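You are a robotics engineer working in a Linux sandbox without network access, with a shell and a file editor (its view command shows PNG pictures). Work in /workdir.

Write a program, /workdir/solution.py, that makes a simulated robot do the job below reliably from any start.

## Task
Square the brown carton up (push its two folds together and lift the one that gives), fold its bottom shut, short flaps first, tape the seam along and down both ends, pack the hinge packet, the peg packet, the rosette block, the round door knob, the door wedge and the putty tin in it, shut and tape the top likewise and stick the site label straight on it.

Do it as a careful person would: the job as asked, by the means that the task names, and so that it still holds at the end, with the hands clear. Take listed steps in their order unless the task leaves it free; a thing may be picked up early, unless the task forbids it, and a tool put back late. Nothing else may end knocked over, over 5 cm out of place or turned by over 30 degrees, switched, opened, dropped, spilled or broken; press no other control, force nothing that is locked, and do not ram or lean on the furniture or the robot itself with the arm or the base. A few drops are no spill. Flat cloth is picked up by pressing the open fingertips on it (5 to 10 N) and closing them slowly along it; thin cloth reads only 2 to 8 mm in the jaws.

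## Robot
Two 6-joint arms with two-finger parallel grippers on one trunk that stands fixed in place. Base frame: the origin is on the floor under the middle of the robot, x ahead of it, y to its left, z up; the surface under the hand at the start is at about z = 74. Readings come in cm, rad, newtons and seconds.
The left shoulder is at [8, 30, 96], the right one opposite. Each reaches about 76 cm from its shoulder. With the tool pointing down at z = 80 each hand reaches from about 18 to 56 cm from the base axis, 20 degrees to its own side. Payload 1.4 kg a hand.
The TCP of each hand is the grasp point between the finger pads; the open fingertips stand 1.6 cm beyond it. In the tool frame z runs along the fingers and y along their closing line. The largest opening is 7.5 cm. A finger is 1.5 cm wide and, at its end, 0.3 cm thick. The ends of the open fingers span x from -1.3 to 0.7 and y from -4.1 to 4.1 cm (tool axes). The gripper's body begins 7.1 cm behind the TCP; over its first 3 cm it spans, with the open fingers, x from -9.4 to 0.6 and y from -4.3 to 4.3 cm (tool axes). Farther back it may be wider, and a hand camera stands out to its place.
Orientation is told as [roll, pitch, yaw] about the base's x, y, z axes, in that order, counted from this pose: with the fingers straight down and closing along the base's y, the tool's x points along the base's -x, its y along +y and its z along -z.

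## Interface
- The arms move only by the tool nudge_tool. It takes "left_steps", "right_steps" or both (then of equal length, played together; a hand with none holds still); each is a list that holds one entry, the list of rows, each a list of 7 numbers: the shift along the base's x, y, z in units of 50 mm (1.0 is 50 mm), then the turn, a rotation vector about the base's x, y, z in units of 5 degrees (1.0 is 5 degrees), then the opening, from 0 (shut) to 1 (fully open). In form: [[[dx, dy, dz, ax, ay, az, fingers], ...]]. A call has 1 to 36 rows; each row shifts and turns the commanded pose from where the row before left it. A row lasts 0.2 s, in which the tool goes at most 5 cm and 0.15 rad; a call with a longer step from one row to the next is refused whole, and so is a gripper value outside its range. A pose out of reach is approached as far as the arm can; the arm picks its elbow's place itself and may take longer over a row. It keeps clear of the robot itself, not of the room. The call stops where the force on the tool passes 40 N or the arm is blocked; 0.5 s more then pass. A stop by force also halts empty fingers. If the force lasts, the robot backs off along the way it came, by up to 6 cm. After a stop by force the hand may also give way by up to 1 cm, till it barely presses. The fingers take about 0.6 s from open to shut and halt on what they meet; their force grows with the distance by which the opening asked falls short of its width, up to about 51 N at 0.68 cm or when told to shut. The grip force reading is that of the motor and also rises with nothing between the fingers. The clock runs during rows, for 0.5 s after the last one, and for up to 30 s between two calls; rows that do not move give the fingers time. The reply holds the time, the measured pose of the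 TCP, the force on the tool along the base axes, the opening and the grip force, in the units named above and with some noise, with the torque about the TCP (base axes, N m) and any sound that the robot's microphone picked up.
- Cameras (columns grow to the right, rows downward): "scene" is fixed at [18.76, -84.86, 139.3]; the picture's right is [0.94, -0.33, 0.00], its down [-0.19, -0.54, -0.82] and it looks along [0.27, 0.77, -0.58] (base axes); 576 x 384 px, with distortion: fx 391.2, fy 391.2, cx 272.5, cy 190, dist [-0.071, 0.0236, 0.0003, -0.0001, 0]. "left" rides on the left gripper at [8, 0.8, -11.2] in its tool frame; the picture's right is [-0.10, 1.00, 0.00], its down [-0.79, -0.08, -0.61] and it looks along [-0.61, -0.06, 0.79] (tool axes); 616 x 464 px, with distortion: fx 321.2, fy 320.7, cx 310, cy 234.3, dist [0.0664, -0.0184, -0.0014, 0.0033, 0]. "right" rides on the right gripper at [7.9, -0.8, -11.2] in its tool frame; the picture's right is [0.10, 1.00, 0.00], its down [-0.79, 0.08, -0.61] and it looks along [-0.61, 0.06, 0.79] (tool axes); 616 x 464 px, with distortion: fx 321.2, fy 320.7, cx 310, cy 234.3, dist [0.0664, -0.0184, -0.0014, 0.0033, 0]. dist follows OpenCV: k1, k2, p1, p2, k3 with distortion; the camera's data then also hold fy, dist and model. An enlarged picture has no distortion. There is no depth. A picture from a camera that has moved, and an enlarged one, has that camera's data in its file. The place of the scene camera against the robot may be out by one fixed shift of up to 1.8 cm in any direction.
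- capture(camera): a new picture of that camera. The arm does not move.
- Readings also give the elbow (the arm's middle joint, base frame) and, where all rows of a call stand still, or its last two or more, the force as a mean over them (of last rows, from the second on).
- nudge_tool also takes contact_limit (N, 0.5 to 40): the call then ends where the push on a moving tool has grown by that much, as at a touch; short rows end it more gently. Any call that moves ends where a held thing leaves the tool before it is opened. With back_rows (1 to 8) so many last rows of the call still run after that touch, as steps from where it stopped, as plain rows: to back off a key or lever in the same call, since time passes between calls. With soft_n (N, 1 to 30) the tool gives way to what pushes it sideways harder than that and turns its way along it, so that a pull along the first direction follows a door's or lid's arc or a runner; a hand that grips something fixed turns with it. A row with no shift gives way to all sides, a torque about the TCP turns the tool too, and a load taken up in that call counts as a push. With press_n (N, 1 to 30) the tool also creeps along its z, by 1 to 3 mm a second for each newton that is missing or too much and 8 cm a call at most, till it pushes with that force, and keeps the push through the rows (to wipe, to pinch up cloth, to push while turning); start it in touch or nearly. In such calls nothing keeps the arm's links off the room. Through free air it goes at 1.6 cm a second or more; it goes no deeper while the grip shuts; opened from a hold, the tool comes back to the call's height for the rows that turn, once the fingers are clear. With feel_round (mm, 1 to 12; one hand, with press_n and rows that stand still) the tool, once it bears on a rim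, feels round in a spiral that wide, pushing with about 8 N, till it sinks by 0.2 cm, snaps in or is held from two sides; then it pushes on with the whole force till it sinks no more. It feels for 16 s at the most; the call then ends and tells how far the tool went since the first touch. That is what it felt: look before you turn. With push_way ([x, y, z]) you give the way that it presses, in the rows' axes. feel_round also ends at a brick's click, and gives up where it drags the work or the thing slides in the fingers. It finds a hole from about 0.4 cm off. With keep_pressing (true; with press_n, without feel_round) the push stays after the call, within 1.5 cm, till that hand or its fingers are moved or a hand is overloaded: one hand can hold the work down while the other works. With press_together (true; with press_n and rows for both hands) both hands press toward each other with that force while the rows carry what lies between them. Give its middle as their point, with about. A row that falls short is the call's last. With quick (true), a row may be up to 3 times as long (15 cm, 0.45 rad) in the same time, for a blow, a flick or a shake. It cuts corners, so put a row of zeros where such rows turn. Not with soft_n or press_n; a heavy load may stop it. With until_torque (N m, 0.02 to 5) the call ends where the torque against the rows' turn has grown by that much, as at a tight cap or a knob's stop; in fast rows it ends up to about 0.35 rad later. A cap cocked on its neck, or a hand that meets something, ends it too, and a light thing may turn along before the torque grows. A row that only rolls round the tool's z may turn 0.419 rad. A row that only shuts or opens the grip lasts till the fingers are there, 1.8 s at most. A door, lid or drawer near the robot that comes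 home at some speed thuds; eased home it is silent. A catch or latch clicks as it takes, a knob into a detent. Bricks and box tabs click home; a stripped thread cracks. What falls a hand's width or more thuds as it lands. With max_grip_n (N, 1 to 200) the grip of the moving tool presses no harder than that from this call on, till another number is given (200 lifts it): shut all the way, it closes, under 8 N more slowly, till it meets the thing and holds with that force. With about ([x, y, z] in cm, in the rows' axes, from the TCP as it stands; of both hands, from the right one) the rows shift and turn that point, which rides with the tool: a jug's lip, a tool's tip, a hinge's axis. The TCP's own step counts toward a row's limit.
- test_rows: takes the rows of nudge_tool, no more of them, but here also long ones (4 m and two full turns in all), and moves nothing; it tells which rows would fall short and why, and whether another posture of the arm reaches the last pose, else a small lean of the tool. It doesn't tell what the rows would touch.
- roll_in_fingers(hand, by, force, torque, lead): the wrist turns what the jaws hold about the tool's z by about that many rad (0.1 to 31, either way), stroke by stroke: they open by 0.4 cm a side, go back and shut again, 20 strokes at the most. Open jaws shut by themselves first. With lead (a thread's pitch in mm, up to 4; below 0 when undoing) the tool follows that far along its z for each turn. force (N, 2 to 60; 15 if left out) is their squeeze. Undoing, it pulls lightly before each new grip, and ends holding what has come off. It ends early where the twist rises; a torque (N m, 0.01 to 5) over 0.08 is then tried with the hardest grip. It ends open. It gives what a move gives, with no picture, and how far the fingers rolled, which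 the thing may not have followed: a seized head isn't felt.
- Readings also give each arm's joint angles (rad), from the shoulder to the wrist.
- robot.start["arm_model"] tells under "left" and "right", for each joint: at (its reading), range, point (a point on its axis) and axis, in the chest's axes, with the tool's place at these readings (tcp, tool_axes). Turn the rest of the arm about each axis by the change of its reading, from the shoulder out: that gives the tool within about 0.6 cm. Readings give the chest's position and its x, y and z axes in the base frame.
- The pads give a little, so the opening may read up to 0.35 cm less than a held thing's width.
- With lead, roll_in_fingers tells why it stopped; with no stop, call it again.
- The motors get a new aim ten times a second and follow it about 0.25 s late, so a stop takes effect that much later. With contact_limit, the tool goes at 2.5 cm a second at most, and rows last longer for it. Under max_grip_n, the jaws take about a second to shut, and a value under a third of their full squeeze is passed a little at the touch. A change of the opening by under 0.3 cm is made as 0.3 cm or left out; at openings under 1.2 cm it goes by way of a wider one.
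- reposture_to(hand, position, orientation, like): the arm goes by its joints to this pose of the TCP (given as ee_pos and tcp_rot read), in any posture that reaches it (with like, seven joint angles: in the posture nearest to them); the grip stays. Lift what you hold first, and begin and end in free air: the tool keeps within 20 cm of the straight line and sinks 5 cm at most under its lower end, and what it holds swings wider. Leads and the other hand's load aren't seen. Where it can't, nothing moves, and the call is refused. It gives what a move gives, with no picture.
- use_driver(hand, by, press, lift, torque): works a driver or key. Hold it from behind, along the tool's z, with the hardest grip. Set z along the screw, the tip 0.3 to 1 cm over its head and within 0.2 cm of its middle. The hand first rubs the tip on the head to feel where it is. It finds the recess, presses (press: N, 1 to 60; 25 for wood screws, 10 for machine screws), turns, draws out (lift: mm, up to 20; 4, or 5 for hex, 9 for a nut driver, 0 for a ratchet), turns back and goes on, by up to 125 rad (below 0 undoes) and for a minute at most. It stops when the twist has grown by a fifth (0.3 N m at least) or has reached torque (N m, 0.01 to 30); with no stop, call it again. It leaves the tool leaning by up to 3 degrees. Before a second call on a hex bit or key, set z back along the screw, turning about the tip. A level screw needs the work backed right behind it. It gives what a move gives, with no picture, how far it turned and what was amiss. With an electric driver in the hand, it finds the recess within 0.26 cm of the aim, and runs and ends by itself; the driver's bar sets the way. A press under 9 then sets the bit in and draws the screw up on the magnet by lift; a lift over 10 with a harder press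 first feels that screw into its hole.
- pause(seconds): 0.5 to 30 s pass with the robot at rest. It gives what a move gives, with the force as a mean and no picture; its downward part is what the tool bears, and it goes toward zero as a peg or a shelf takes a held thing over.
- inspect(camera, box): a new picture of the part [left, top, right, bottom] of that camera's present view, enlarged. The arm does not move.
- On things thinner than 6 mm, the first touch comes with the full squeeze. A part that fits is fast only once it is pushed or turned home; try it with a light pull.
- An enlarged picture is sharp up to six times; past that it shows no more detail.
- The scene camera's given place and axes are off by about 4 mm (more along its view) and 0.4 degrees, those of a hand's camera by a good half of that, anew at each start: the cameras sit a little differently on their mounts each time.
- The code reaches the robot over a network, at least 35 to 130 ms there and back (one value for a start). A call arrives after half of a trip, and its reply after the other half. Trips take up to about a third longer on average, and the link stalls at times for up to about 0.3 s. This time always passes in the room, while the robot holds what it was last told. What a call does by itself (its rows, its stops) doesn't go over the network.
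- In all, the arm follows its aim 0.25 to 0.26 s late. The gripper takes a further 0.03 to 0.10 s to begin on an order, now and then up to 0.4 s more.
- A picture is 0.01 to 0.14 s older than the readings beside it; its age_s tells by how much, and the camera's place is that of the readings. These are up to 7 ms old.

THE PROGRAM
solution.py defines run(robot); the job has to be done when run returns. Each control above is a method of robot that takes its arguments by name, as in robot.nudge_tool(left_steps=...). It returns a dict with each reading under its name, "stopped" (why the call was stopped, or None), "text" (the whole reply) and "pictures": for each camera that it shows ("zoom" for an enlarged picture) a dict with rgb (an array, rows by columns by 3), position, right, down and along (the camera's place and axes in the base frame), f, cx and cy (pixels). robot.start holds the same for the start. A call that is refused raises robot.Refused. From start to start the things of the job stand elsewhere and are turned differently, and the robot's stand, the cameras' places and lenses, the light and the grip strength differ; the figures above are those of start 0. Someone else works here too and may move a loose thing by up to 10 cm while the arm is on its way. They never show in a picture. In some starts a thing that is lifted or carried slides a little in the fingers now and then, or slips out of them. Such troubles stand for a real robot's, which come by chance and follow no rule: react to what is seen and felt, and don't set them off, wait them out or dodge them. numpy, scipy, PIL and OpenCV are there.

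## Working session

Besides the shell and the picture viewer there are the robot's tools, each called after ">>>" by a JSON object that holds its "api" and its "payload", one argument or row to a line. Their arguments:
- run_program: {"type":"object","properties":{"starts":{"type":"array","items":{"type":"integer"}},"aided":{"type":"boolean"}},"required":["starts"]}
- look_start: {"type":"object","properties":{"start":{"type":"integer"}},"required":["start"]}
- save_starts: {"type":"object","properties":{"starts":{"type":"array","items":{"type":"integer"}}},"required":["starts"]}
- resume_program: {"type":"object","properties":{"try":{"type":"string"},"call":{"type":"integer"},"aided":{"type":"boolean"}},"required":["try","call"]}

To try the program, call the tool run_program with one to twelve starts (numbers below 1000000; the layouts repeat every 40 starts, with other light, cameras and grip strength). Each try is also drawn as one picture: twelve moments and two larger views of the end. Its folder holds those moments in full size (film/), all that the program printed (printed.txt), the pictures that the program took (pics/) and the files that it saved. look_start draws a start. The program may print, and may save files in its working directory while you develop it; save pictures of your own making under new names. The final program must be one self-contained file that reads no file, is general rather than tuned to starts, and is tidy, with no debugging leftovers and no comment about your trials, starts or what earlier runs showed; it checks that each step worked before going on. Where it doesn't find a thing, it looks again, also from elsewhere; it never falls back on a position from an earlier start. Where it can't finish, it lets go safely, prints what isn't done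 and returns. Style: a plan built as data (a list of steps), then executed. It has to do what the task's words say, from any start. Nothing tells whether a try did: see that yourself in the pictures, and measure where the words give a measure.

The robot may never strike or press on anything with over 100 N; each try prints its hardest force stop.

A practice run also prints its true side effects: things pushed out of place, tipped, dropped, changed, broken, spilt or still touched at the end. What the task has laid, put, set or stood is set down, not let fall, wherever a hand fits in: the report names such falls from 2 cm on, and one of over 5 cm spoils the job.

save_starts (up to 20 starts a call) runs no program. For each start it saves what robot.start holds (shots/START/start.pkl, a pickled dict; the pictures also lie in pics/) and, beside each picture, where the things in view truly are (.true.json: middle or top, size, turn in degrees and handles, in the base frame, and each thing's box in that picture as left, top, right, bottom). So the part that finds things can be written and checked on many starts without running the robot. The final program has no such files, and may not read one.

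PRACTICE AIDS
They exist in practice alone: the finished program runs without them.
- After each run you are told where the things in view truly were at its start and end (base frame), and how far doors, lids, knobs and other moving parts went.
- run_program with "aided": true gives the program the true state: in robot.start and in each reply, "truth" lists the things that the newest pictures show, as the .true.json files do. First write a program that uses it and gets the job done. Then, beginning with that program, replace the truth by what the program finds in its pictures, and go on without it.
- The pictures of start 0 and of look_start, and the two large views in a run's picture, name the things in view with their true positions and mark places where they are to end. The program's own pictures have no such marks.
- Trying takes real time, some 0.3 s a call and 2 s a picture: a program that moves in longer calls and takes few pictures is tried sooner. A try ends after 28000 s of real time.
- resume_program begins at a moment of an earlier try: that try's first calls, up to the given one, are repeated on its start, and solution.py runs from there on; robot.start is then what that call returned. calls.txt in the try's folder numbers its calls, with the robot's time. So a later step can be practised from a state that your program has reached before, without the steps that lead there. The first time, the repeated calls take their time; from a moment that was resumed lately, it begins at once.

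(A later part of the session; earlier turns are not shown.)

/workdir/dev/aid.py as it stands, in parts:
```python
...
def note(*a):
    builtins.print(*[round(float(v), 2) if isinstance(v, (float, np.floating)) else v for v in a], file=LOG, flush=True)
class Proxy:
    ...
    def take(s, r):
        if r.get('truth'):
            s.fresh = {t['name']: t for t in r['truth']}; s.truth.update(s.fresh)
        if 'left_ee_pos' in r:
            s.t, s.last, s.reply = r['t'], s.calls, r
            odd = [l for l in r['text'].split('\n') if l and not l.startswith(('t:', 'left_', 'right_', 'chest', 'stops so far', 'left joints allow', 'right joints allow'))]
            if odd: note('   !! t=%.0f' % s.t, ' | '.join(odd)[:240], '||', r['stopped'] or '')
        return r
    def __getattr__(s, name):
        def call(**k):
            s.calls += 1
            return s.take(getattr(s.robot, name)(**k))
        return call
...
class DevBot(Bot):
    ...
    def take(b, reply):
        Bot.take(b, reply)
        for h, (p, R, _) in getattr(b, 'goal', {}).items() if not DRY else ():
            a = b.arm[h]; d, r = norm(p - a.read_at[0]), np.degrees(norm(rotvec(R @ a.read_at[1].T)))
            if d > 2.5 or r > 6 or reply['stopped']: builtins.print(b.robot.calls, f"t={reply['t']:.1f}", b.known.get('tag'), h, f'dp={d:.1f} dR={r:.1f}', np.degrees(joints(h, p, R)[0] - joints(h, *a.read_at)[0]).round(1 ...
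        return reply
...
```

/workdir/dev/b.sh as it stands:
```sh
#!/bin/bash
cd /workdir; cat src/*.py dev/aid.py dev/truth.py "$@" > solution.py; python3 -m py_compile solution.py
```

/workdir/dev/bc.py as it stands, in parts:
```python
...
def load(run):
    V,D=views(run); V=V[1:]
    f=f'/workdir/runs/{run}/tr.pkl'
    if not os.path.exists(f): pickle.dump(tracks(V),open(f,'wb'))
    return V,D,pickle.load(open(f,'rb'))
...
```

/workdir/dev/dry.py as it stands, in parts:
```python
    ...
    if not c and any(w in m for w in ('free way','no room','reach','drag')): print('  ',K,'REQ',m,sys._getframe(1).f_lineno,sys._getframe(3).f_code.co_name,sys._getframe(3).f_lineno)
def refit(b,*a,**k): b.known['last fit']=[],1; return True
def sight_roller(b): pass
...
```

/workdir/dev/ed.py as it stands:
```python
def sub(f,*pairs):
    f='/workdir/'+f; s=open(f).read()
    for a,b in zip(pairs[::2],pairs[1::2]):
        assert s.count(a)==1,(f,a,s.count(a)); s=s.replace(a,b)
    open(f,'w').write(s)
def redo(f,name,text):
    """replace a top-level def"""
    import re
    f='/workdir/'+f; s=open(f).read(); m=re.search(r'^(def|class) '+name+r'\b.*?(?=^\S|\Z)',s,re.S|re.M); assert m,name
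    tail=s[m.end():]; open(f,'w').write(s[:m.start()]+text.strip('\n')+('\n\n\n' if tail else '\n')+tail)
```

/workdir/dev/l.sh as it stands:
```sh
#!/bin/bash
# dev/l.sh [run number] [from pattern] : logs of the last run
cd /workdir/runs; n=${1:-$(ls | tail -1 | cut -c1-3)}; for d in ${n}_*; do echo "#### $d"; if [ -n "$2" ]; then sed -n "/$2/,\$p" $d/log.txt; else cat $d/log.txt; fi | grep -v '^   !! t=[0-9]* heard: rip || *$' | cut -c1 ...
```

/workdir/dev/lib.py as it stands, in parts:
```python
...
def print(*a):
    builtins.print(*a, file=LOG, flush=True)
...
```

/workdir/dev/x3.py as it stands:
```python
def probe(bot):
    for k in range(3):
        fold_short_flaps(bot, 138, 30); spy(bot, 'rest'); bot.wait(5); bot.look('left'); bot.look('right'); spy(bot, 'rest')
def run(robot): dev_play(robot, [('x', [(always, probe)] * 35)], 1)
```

```bash
cd /workdir && W=150 dev/l.sh | head -40; cat runs/098*/lag.txt | cut -c1-150 | head
```

```text
#### 098_start7
resumed /workdir/runs/093_start5/index.pkl 1018.0 36.54 fold_long_flaps
== 35 let_go t=1033.8 call=478 cpu=0
ALL DONE
473 t=1023.7 let_go right dp=21.7 dR=38.4 [ -2.4 -43.6   3.6  28.4  24.8  31.7] [  6. -30. 114.  71.  68. -46.] [0.3, -0.7, 1.7] 
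474 t=1026.3 let_go left dp=14.0 dR=24.0 [ 20.2   5.7  10.3 -18.5  25.3  26.1] [ 28.  22. 113.  23.  57. -50.] [-2.4, 0.4, 0.1] 
475 t=1027.6 let_go left dp=13.8 dR=24.3 [ 19.4  -1.2  17.6 -20.6  25.7  26.7] [ 25.  15. 109.  34.  54. -55.] [-2.5, -1.1, -2.4] 
476 t=1031.6 let_go left dp=14.3 dR=26.7 [ 9.7 -4.2 22.8  1.8 13.5 20.1] [-28. -17. 117.  65.  91. -17.] [0.3, 0.9, -0.9] 
476 t=1031.6 let_go right dp=22.5 dR=39.8 [-14.1 -26.8  -9.1  42.5  23.   13.8] [-23. -14. 113.  63.  92. -19.] [1.9, -0.3, -1.0] 
477 t=1032.7 let_go right dp=22.5 dR=39.8 [-14.1 -26.8  -9.1  42.5  23.   13.8] [-23. -14. 113.  63.  92. -19.] [1.7, -1.0, -0.5] 
478 t=1033.8 let_go right dp=2.4 dR=6.6 [-0.3  0.6 -0.4  5.5  2.6  1.9] [-23. -14. 113.  63.  92. -19.] [-2.6, 0.9, -1.1] 
```

```bash
cd /workdir && sed -i "s/b.known\['last fit'\]=\[\],1/b.known['last views']=[]/" dev/dry.py; sed -n '488,496p' runs/094_start7/calls.txt; head -3 runs/098_start7/calls.txt; tail -9 runs/098_start7/calls.txt; python3 -c "
import pickle; I=pickle.load(open('runs/094_start7/index.pkl','rb')); print(sorted(I)[-10:]); print(I[1017.1])"; grep "== 3[2-4]" runs/094_start7/log.txt
```

```text
488 1010.2 s nudge_tool
489 1012.1 s nudge_tool
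490 1013.7 s nudge_tool
491 1017.1 s nudge_tool
492 1020.9 s nudge_tool
493 1025.3 s nudge_tool
494 1055.9 s pause
495 1058.8 s nudge_tool
496 1061.2 s nudge_tool
1 3.6 s nudge_tool
2 6.9 s nudge_tool
3 7.0 s capture
491 1017.3 s nudge_tool
492 1020.9 s nudge_tool
493 1022.5 s pause
494 1023.7 s nudge_tool
495 1026.3 s nudge_tool
496 1027.6 s nudge_tool
497 1031.6 s nudge_tool
498 1032.7 s reposture_to
499 1033.8 s reposture_to
[811.7, 853.9, 904.7, 941.8, 947.8, 1017.1, 1061.2, 1077.3, 1096.7, 1109.7]
{'at': {'left': array([40.39,  1.23, 97.33]), 'right': array([ 26.9 , -19.47, 104.  ])}}
== 32 pack_one t=941.8 call=448 cpu=3
== 33 pack_one t=1017.1 call=492 cpu=3
== 34 fold_short_flaps t=1061.2 call=497 cpu=2
```

```bash
cd /workdir && python3 - <<'E'
import sys; sys.path.insert(0,'dev')
from ed import *
sub('dev/aid.py',"""            s.calls += 1
            return s.take(getattr(s.robot, name)(**k))""","""            try: r = getattr(s.robot, name)(**k)
            except s.Refused as e: note('   !! REFUSED', name, str(e)[:200]); raise
            s.calls += 1
            return s.take(r)""")
E
dev/b.sh dev/x3.py
```

```text
(no output)
```

>>> {"api": "resume_program", "payload": {
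  "try": "094_start7",
  "call": 491,
  "aided": true
}}

```text
start 7: the program ran to its end; ended at 1191 s after 40 calls; force stops 0; side effects: none; picture: runs/099_start7/film.png
truly, at the start (base frame, cm): brown carton middle [38.5, 24.0, 74.2], turned -90.0 degrees; hinge packet middle [50.3, 41.2, 75.4], turned 5.0 degrees; brown carton inside top [34.0, 24.0, 82.8], turned -90.0 degrees; peg packet middle [27.4, 49.8, 75.7], turned -84.0 degrees; rosette block middle [57.2, 30.5, 75.2], turned 14.0 degrees; round door knob middle [58.5, 55.0, 75.9], turned -109.0 degrees; door wedge middle [28.2, 61.7, 75.5], turned 146.0 degrees; putty tin middle [37.0, 43.8, 75.7], turned 153.0 degrees; site label middle [37.0, -30.0, 81.5], turned -90.0 degrees; brown carton back bottom flap middle [29.1, 7.0, 75.2], turned to 0.0 degrees (shut 90.0, open 0.0); brown carton back wall middle [38.5, 7.0, 75.2], turned to 178.0 degrees (shut 90.0, open 0.0); brown carton left bottom flap middle [29.5, 27.5, 74.9], turned to 0.0 degrees (shut 90.0, open 0.0); blue tape gun middle [40.9, -15.3, 76.9], turned 5.0 degrees; brown carton left wall middle [38.5, 27.5, 74.9], turned to 2.0 degrees (shut 90.0, open 0.0); brown carton back top flap middle [47.9, 7.0, 75.2], turned to 0.0 degrees (shut 90.0, open 0.0); brown carton front bottom flap middle [29.1, 24.0, 74.2], turned to 0.0 degrees (shut 90.0, open 0.0)
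truly, at the end (base frame, cm): brown carton middle [30.8, 0.8, 79.2], turned 91.0 degrees; site label middle [37.0, -30.0, 81.5], turned -90.0 degrees; label feeder middle [39.6, -30.0, 77.7], turned -90.0 degrees; brown carton right wall middle [39.3, 13.4, 79.2], turned to 87.9 degrees (shut 90.0, open 0.0); brown carton left wall middle [39.6, -11.0, 79.2], turned to 87.9 degrees (shut 90.0, open 0.0); brown carton right top flap middle [39.5, 9.1, 83.6], turned to 93.8 degrees (shut 90.0, open 0.0); blue tape gun middle [56.7, -35.3, 76.9], turned 55.0 degrees; brown carton left top flap middle [39.4, -6.7, 84.2], turned to 85.7 degrees (shut 90.0, open 0.0); brown carton front top flap middle [30.8, 0.8, 88.6], turned to 0.7 degrees (shut 90.0, open 0.0)
truly, parts that move: brown carton back bottom flap turns from 90 (shut) to 0 (open) degrees: 0 at the start, -2 to 90.5 on the way, 90 at the end; brown carton back wall turns from 90 (shut) to 0 (open) degrees: 178 at the start, 45 to 178 on the way, 92.1 at the end; brown carton left bottom flap turns from 90 (shut) to 0 (open) degrees: 0 at the start, -0.9 to 162.1 on the way, 89.7 at the end; brown carton left wall turns from 90 (shut) to 0 (open) degrees: 2 at the start, 2 to 135 on the way, 87.9 at the end; brown carton back top flap turns from 90 (shut) to 0 (open) degrees: 0 at the start, -1 to 8 on the way, 0.7 at the end; brown carton front bottom flap turns from 90 (shut) to 0 (open) degrees: 0 at the start, -0.7 to 90.4 on the way, 90 at the end; brown carton left top flap turns from 90 (shut) to 0 (open) degrees: 0 at the start, 0 to 140.8 on the way, 85.7 at the end; brown carton front top flap turns from 90 (shut) to 0 (open) degrees: 0 at the start, -1.7 to 1.8 on the way, 0.7 at the end
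```

```bash
cd /workdir && W=150 dev/l.sh | head -40; cat runs/099*/lag.txt | cut -c1-150 | head
```

```text
#### 099_start7
resumed /workdir/runs/094_start7/index.pkl 1017.1 0.3 pack_one
   <over> t=1056 xy=[39.3  0.3] yaw=-0 skew=2 up=[  3 141   2   1] lo=[90 90 90 90] op 7.49 7.44
   seen xy=[39.3  0.1] yaw=-0 skew=4 up=[101  96   1   2] m=0.03[  0.25   0.77 184.35] | err [-0.1 -0.1] 0 sk 2 fl [ 7 10  0  1] lo [90 90 90 90]
   <rest> t=1061 xy=[39.3  0.3] yaw=-0 skew=2 up=[93 86  1  1] lo=[90 90 90 90] op 7.49 7.44
   <rest> t=1069 xy=[39.3  0.3] yaw=-0 skew=2 up=[93 86  1  1] lo=[90 90 90 90] op 7.49 7.44
   <over> t=1107 xy=[39.3  0.3] yaw=-0 skew=2 up=[153 141   0   0] lo=[90 90 90 90] op 7.49 7.44
   seen xy=[39.1 -0.2] yaw=-1 skew=4 up=[102  90   0   4] m=-0.00[  0.22   0.79 187.06] | err [-0.2 -0.5] -0 sk 2 fl [ 8  4 -1  3] lo [90 90 90 90]
   seen xy=[39.8  0.2] yaw=-0 skew=4 up=[101  89   1  -1] m=0.07[  0.28   0.79 424.52] | err [ 0.4 -0.1] 0 sk 2 fl [ 7  4  0 -1] lo [90 90 90 90]
   <rest> t=1116 xy=[39.3  0.3] yaw=-0 skew=2 up=[94 86  1  1] lo=[90 90 90 90] op 7.49 7.44
   <rest> t=1125 xy=[39.3  0.3] yaw=-0 skew=2 up=[94 86  1  1] lo=[90 90 90 90] op 7.49 7.44
   <over> t=1164 xy=[39.3  0.2] yaw=-0 skew=2 up=[153 141   0   0] lo=[90 90 90 90] op 7.49 7.44
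   seen xy=[39.1  0.6] yaw=-1 skew=4 up=[107  95   0   5] m=-0.02[  0.2    0.77 189.83] | err [-0.2  0.3] -0 sk 2 fl [13  9 -1  5] lo [90 90 90 90]
   seen xy=[39.7  0.6] yaw=-0 skew=4 up=[101  89   1   0] m=0.01[  0.23   0.78 413.31] | err [0.4 0.4] -0 sk 2 fl [ 7  3  0 -1] lo [90 90 90 90]
   <rest> t=1173 xy=[39.3  0.3] yaw=-0 skew=2 up=[94 86  1  1] lo=[90 90 90 90] op 7.49 7.44
   <rest> t=1181 xy=[39.3  0.3] yaw=-0 skew=2 up=[94 86  1  1] lo=[90 90 90 90] op 7.49 7.44
== 34 probe t=1181.3 call=526 cpu=10
== 35 let_go t=1190.7 call=532 cpu=0
ALL DONE
494 t=1025.5 probe right dp=7.1 dR=13.8 [-0.7  3.7  2.6  5.1  8.6 -2.4] [ 28.  31. 109.  28.  72. -59.] [-2.4, 1.1, 12.9] 
495 t=1056.1 probe right dp=3.5 dR=7.0 [-1.   1.3  1.2  3.2  3.8 -0.3] [ 28.  31. 109.  28.  72. -59.] [-0.5, 3.1, 3.3] 
504 t=1076.8 probe right dp=3.3 dR=7.8 [-0.8  1.8  0.   3.7  5.3 -0.4] [ 28.  31. 109.  29.  71. -60.] [-3.2, 2.0, 3.7] 
505 t=1107.4 probe right dp=3.4 dR=7.2 [-1.1  1.7  0.4  3.4  4.6 -0.6] [ 28.  31. 109.  29.  71. -60.] [-1.0, 2.6, 3.1] 
517 t=1133.7 probe right dp=3.4 dR=7.6 [-1.   2.  -0.2  3.7  5.1 -0.5] [ 28.  31. 108.  29.  71. -60.] [-3.0, 1.8, 3.8] 
518 t=1164.3 probe right dp=3.4 dR=7.1 [-1.2  1.8  0.3  3.3  4.5 -0.6] [ 28.  31. 108.  29.  71. -60.] [-1.9, 2.7, 3.2] 
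```

```bash
cd /workdir && ls src dev && wc -l src/*.py && cat dev/b.sh dev/d.sh dev/s.sh dev/l.sh dev/x2.py
```

```text
dev:
aid.py
b.sh
ba.py
bb.py
bc.py
c.sh
c1.py
cal_test.py
col.py
d.sh
dry.py
dv.py
e1.py
e10.py
e11.py
e12.py
e13.py
e14.py
e2.py
e3.py
e4.py
e5.py
e6.py
e7.py
e8.py
e9.py
ed.py
geo.py
l.sh
last.sh
lay.py
lays.py
lib.py
mk.sh
off.py
p.sh
r.py
s.sh
s1.py
s2.py
s3.py
s3_old.py
sq.py
sq2.py
t.sh
t1.py
tn.py
truth.py
v.sh
x1.py
x2.py
x3.py
x4.py
x5.py

src:
a_base.py
b_calib.py
c_room.py
d_fit.py
d_see.py
e_carton.py
f_turn.py
g_tape.py
h_pack.py
i_label.py
y_mend.py
z_plan.py
   366 src/a_base.py
   208 src/b_calib.py
   275 src/c_room.py
   140 src/d_fit.py
   204 src/d_see.py
   308 src/e_carton.py
    72 src/f_turn.py
   274 src/g_tape.py
   210 src/h_pack.py
   144 src/i_label.py
    44 src/y_mend.py
    98 src/z_plan.py
  2343 total
#!/bin/bash
cd /workdir; cat src/*.py dev/aid.py dev/truth.py "$@" > solution.py; python3 -m py_compile solution.py
#!/bin/bash
cd /workdir; (python3 dev/dry.py dev/x2.py ${1:-0 1 2 3 4 5 6 7 8} > tmp/d1.txt 2>&1 & python3 dev/dry.py dev/x2.py ${2:-9 11 12 13 14 15 16 17 18} > tmp/d2.txt 2>&1; wait); cat tmp/d1.txt tmp/d2.txt | grep -E "^ +[0-9]+ |FAILED|Error" | cut -c1-170 | uniq | sort -k2,2 -s | awk '{c[$2]++; if (c[$2]<=18) print}' | head -${N:-70}
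#!/bin/bash
cd /workdir/runs; n=${1:-$(ls | tail -1 | cut -c1-3)}; for d in ${n}_*; do echo "$d $(grep '^==' $d/log.txt | tail -1) $(grep -h 'FAILED\|ALL DONE' $d/log.txt | sed "s,Trouble,,; s,| *require:[0-9]* <,<,; s,:[0-9]*,,g" | cut -c1-150)"; done
#!/bin/bash
# dev/l.sh [run number] [from pattern] : logs of the last run
cd /workdir/runs; n=${1:-$(ls | tail -1 | cut -c1-3)}; for d in ${n}_*; do echo "#### $d"; if [ -n "$2" ]; then sed -n "/$2/,\$p" $d/log.txt; else cat $d/log.txt; fi | grep -v '^   !! t=[0-9]* heard: rip || *$' | cut -c1-${W:-230}; done
def run(robot): dev_play(robot, PLAN)
```

```bash
cd /workdir && time N=40 dev/d.sh; dev/b.sh dev/x2.py; cat dev/aid.py dev/truth.py | head -150
```

```text
  2 bring_carton: hinge packet 0.2 l [52. 32. 76.] Lshove_right:16
  7 bring_carton: platform -0.5 l [23. 10. 81.] Ltravel:24<approach
  11 bring_carton: rosette block 0.6 l [53. 34. 76.] Lshove_right:16
  16 bring_carton: hinge packet 0.5 l [37. 26. 76.] Lshove_right:16
  18 bring_carton: peg packet 0.5 l [42. 32. 76.] Lshove_right:16
  8 fetch_gun: platform 0.0 r [ 27. -45.  80.] Ltake_gun:8
  1 fold_long_flaps: margin -0.05 l [43.  9. 96.] q=[  8.  50.  64.  91.  11. -64.] Lfold_long_flaps:35
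  2 fold_long_flaps: margin -0.05 l [43.  9. 96.] q=[  8.  50.  64.  91.  11. -64.] Lfold_long_flaps:35
  7 fold_long_flaps: margin -0.13 l [38. 12. 96.] q=[  4.  42.  81.  95.  13. -78.] Lfold_long_flaps:35
  9 fold_long_flaps: margin -0.05 l [43.  9. 96.] q=[  8.  50.  64.  91.  11. -64.] Lfold_long_flaps:35
FAILED in lay_tape the tape does not stick
FAILED in lay_tape the tape does not stick
FAILED in lay_tape the tape does not stick
FAILED in lay_tape the tape does not stick
FAILED in lay_tape the tape does not stick
FAILED in lay_tape the tape does not stick
FAILED in lay_tape the tape does not stick
FAILED in lay_tape the tape does not stick
FAILED in lay_tape the tape does not stick
FAILED in lay_tape the tape does not stick
  2 square_up: arms 0.5 Lsquare_up:28
  9 square_up: arms 0.5 Lsquare_up:30
  17 square_up: platform 0.2 l [28.  3. 78.] Lsquare_up:32


# ================================================================ DEV ONLY
import builtins, copy, glob, pickle, time, traceback
np.set_printoptions(precision=2, suppress=True, linewidth=170, legacy='1.25')
DRY = globals().get('DRY', False)
LOG = open('log.txt', 'w'); LAG = open('lag.txt', 'w')
import sys, types
SOL = sys.modules['sol'] = types.ModuleType('sol')
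for _c in (Thing, Carton, Label): _c.__module__ = 'sol'; setattr(SOL, _c.__name__, _c)
def note(*a):
    builtins.print(*[round(float(v), 2) if isinstance(v, (float, np.floating)) else v for v in a], file=LOG, flush=True)
class Proxy:
    def __init__(s, robot):
        s.robot, s.start, s.Refused = robot, robot.start, robot.Refused
        s.truth, s.fresh, s.calls, s.last, s.t, s.reply = {}, {}, 0, 0, robot.start['t'], robot.start
        s.take(robot.start)
    def take(s, r):
        if r.get('truth'):
            s.fresh = {t['name']: t for t in r['truth']}; s.truth.update(s.fresh)
        if 'left_ee_pos' in r:
            s.t, s.last, s.reply = r['t'], s.calls, r
            odd = [l for l in r['text'].split('\n') if l and not l.startswith(('t:', 'left_', 'right_', 'chest', 'stops so far', 'left joints allow', 'right joints allow'))]
            if odd: note('   !! t=%.0f' % s.t, ' | '.join(odd)[:240], '||', r['stopped'] or '')
        return r
    def __getattr__(s, name):
        def call(**k):
            try: r = getattr(s.robot, name)(**k)
            except s.Refused as e: note('   !! REFUSED', name, str(e)[:200]); raise
            s.calls += 1
            return s.take(r)
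        return call
VIEWS = []
class DevBot(Bot):
    def look(b, camera):
        v = Bot.look(b, camera)
        v.truth, v.t, v.tag, v.sum = b.robot.fresh, b.robot.t, b.known.get('tag'), int(v.rgb.sum())
        VIEWS.append(v)
        for old in VIEWS[22:-8]: old.maps = {}
        return v
    def send(b, goals):
        b.goal = {h: g[-1] for h, g in goals.items()}
        return Bot.send(b, goals)
    def take(b, reply):
        Bot.take(b, reply)
        for h, (p, R, _) in getattr(b, 'goal', {}).items() if not DRY else ():
            a = b.arm[h]; d, r = norm(p - a.read_at[0]), np.degrees(norm(rotvec(R @ a.read_at[1].T)))
            if d > 2.5 or r > 6 or reply['stopped']: builtins.print(b.robot.calls, f"t={reply['t']:.1f}", b.known.get('tag'), h, f'dp={d:.1f} dR={r:.1f}', np.degrees(joints(h, p, R)[0] - joints(h, *a.read_at)[0]).round(1), np.degrees(joints(h, p, R)[0]).round(), reply[h + '_contact_force'], (reply['stopped'] or '')[:60], file=LAG, flush=True)
        return reply
    def solve(b, hand, p, R, opening):
        if DRY: DRY(b, hand, p, R, opening)
        return Bot.solve(b, hand, p, R, opening) if not DRY else joints(hand, p, R)[0]
def show(b, tag='', hands=HANDS):
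    if DRY: return
    for h in hands:
        a = b.arm[h]; p, R = a.pose(); r = b.robot.reply
        note(f"[{tag}] t={b.robot.t:.0f} {h[0]} p={p.round(1)} dp={(p - a.aim[0]).round(1)} dR={np.degrees(rotvec(R @ a.aim[1].T)).round(0)} P={a.felt().round(1)} op={a.opening} q={np.degrees(a.angles()).round().astype(int)} lag={np.degrees(joints(h, *a.sent)[0] + a.offset - a.angles()).round().astype(int)}")
def light(v):
    w = copy.copy(v); w.rgb = w.free = w.maps = None; w.shape = v.rgb.shape if v.rgb is not None else v.shape
    return w.__dict__
class Stop(BaseException): pass
def dev_play(robot, plan, attempts=3):
    global ATTEMPTS, recover
    ATTEMPTS = attempts
    P = Proxy(robot); b = DevBot(P); first = [0]; snaps = {}
    if P.t > .2:
        found = [(abs(t - P.t) + sum(norm(v['at'][h] - b.arm[h].read_at[0]) for h in HANDS), -i, t, f)
                 for i, f in enumerate(sorted(glob.glob('/workdir/runs/*/index.pkl'))) for t, v in pickle.load(open(f, 'rb')).items()]
        gap, _, t, f = min(found); S = pickle.load(open(f.replace('index', 'state'), 'rb'))[t]
        note('resumed', f, t, gap, S['name'])
        for h in HANDS: b.arm[h].__dict__.update(S['arms'][h])
        b.known, first[0], P.calls, P.truth = S['known'], S['k'] + 1, S['call'], {**S['truth'], **P.truth}
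        b.things, b.lost = S['things'], S.get('lost', {})
        first[0] = globals().get('FIRST', first[0]); b.known['mend'] = S['name'].startswith('FAILED')
    def snap(k, name):
        known = {n: v for n, v in b.known.items() if n not in ('survey', 'last views')}
        snaps[P.t] = copy.deepcopy(dict(at={h: b.arm[h].read_at[0] for h in HANDS}, arms={h: b.arm[h].__dict__ for h in HANDS}, known=known, things=b.things, lost=b.lost, k=k, name=name, call=P.last, truth=P.truth))
    def wrap_step(k, step, k0):
        def action(b, *args):
            b.known['tag'] = step.__name__; t0 = time.process_time(); first[0] = 0
            try: step(b, *args)
            except Exception as e:
                note('FAILED in', k, step.__name__, 't=%.0f call=%d' % (P.t, P.last), repr(e), '' if isinstance(e, Trouble) else traceback.format_exc()[-600:], '|', ' < '.join(f'{f.name}:{f.lineno}' for f in traceback.extract_tb(e.__traceback__)[:0:-1]))
                if DRY: builtins.print('FAILED in', step.__name__, traceback.format_exc()[-700:] if not isinstance(e, Trouble) else e); raise Stop
                snap(k0[0] - 1, 'FAILED ' + step.__name__); show(b, 'fail'); P.capture(camera='scene')
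                if not isinstance(e, (Trouble, P.Refused)) or P.t > globals().get('LIMIT', 3000): raise Stop
                raise
            note(f'== {k} {step.__name__} t={P.t:.1f} call={P.last} cpu={time.process_time() - t0:.0f}')
            if DRY: DRY(b, None, step.__name__)
            elif k >= 0: snap(k, step.__name__)
        return action
    k, k0, plain = 0, [0], recover; recover = wrap_step(-1, plain, k0)
    try:
        for aim, steps in plan:
            k0[0] = k; wrapped = [((lambda b, c=c, i=k + i: i >= first[0] and c(b)), wrap_step(k + i, a, k0), *args) for i, (c, a, *args) in enumerate(steps)]
            k += len(steps)
            if k <= first[0]: continue
            if b.known.pop('mend', False): wrapped.insert(0, (lambda b, once=[1]: once and once.pop(), recover))
            trouble = carry_out(b, aim, wrapped)
            if trouble:
                note('GAVE UP', aim, repr(trouble))
                if not isinstance(trouble, Doubt): break
        else: wrap_step(k, let_go, k0)(b); note('ALL DONE')
    except (Stop, Trouble): pass
    recover = plain
    if not DRY:
        pickle.dump(snaps, open('state.pkl', 'wb')); pickle.dump({t: dict(at=v['at']) for t, v in snaps.items()}, open('index.pkl', 'wb'))
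        pickle.dump(dict(views=[light(v) for v in VIEWS], truth=P.truth, offset={h: b.arm[h].offset for h in HANDS}), open('views.pkl', 'wb'))


# ================================================================ DEV: truth stand-ins
def true_carton(P, like):
    return true_carton_(P.fresh, like) or true_carton_(P.truth, like)
def true_carton_(T, like):
    """Carton from the truth, labelled like the expected one."""
    T = {tuple(n.split()[2:]): t for n, t in T.items() if n.startswith('brown carton') and 'inside' not in n}
    sk = [t['now'] if 'back' not in n else 180 - t['now'] for n, t in T.items() if n[-1:] == ('wall',)]
    skew = (np.mean(sk) if sk else like.skew + 90) - 90
    names = ('left', 'right', 'front', 'back')
    ang = lambda end: [T[(w, end, 'flap')]['now'] if (w, end, 'flap') in T else np.nan for w in names]
    c = Carton((0, 0), 0, 0, skew, np.nan_to_num(ang('bottom')), np.nan_to_num(ang('top')))
    own = c.own_panels().mean(1)
    keys = [('left', 'wall'), ('right', 'wall'), (), ('back', 'wall')] + [(w, e, 'flap') for e in ('bottom', 'top') for w in names]
    use = [i for i, k in enumerate(keys) if k in T]
    if len(use) < 3: return None
    A, B = own[use], np.array([T[keys[i]]['centre'] for i in use])
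    C = Rotation.align_vectors(B - B.mean(0), A - A.mean(0))[0].as_matrix(); m = B.mean(0) - C @ A.mean(0)
    best = None
    for F, order in ((np.eye(3), [0, 1, 2, 3]), (np.diag([-1., -1, 1]), [1, 0, 3, 2]), (np.diag([-1., 1, -1]), [0, 1, 3, 2]), (np.diag([1., -1, -1]), [1, 0, 2, 3])):
        fit = np.trace(like.axes.T @ C @ F)
        if best is None or fit > best[0]: best = (fit, F, order)
    _, F, order = best; C = C @ F; flip = F[2, 2] < 0
    up, lo = [np.array(ang(e))[order] for e in (('top', 'bottom') if flip else ('bottom', 'top'))]
    out = Carton(m, heading(C[:, 1]) - 90, like.pitch, -skew if flip else skew, np.where(np.isnan(up), like.upper, up), np.where(np.isnan(lo), like.lower, lo))
    out.yaw = wrap(out.yaw)
    return out, m[2] - out.centre[2], np.degrees(norm(rotvec(out.axes.T @ C)))
def tell(c, dz=0, tilt=0):
    return f'xy={c.place[:2].round(1)} yaw={c.yaw:.0f} skew={c.skew:.0f} up={c.upper.round().astype(int)} lo={c.lower.round().astype(int)}' + (f' DZ={dz:.1f} TILT={tilt:.0f}' if abs(dz) > .3 or tilt > 2.5 else '')
def spy(bot, tag, hands=()):
    if DRY: return
    r = true_carton(bot.robot, bot.things['carton']) if bot.robot.truth else None
    note(f'   <{tag}> t={bot.robot.t:.0f}', tell(to_robot(bot, r[0]), *r[1:]) if r else '', 'op', bot.left.opening, bot.right.opening)
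    if hands: show(bot, tag, hands)
ALIAS = {'gun': 'blue tape gun', 'feeder': 'site label'}
def true_thing(T, name):
    t = T.get(ALIAS.get(name, name))
    if not t: return None
    p = vec(*t['centre'])
    if name == 'feeder': return Thing(SIZES[name], p + turn(Z, t['yaw'] + 90) @ X, t['yaw'] + 90, name=name)
    return Thing(SIZES[name], p, t['yaw'], t['foot_top_z'][0], name=name)
real	0m36.666s
user	1m8.663s
sys	0m0.097s
```

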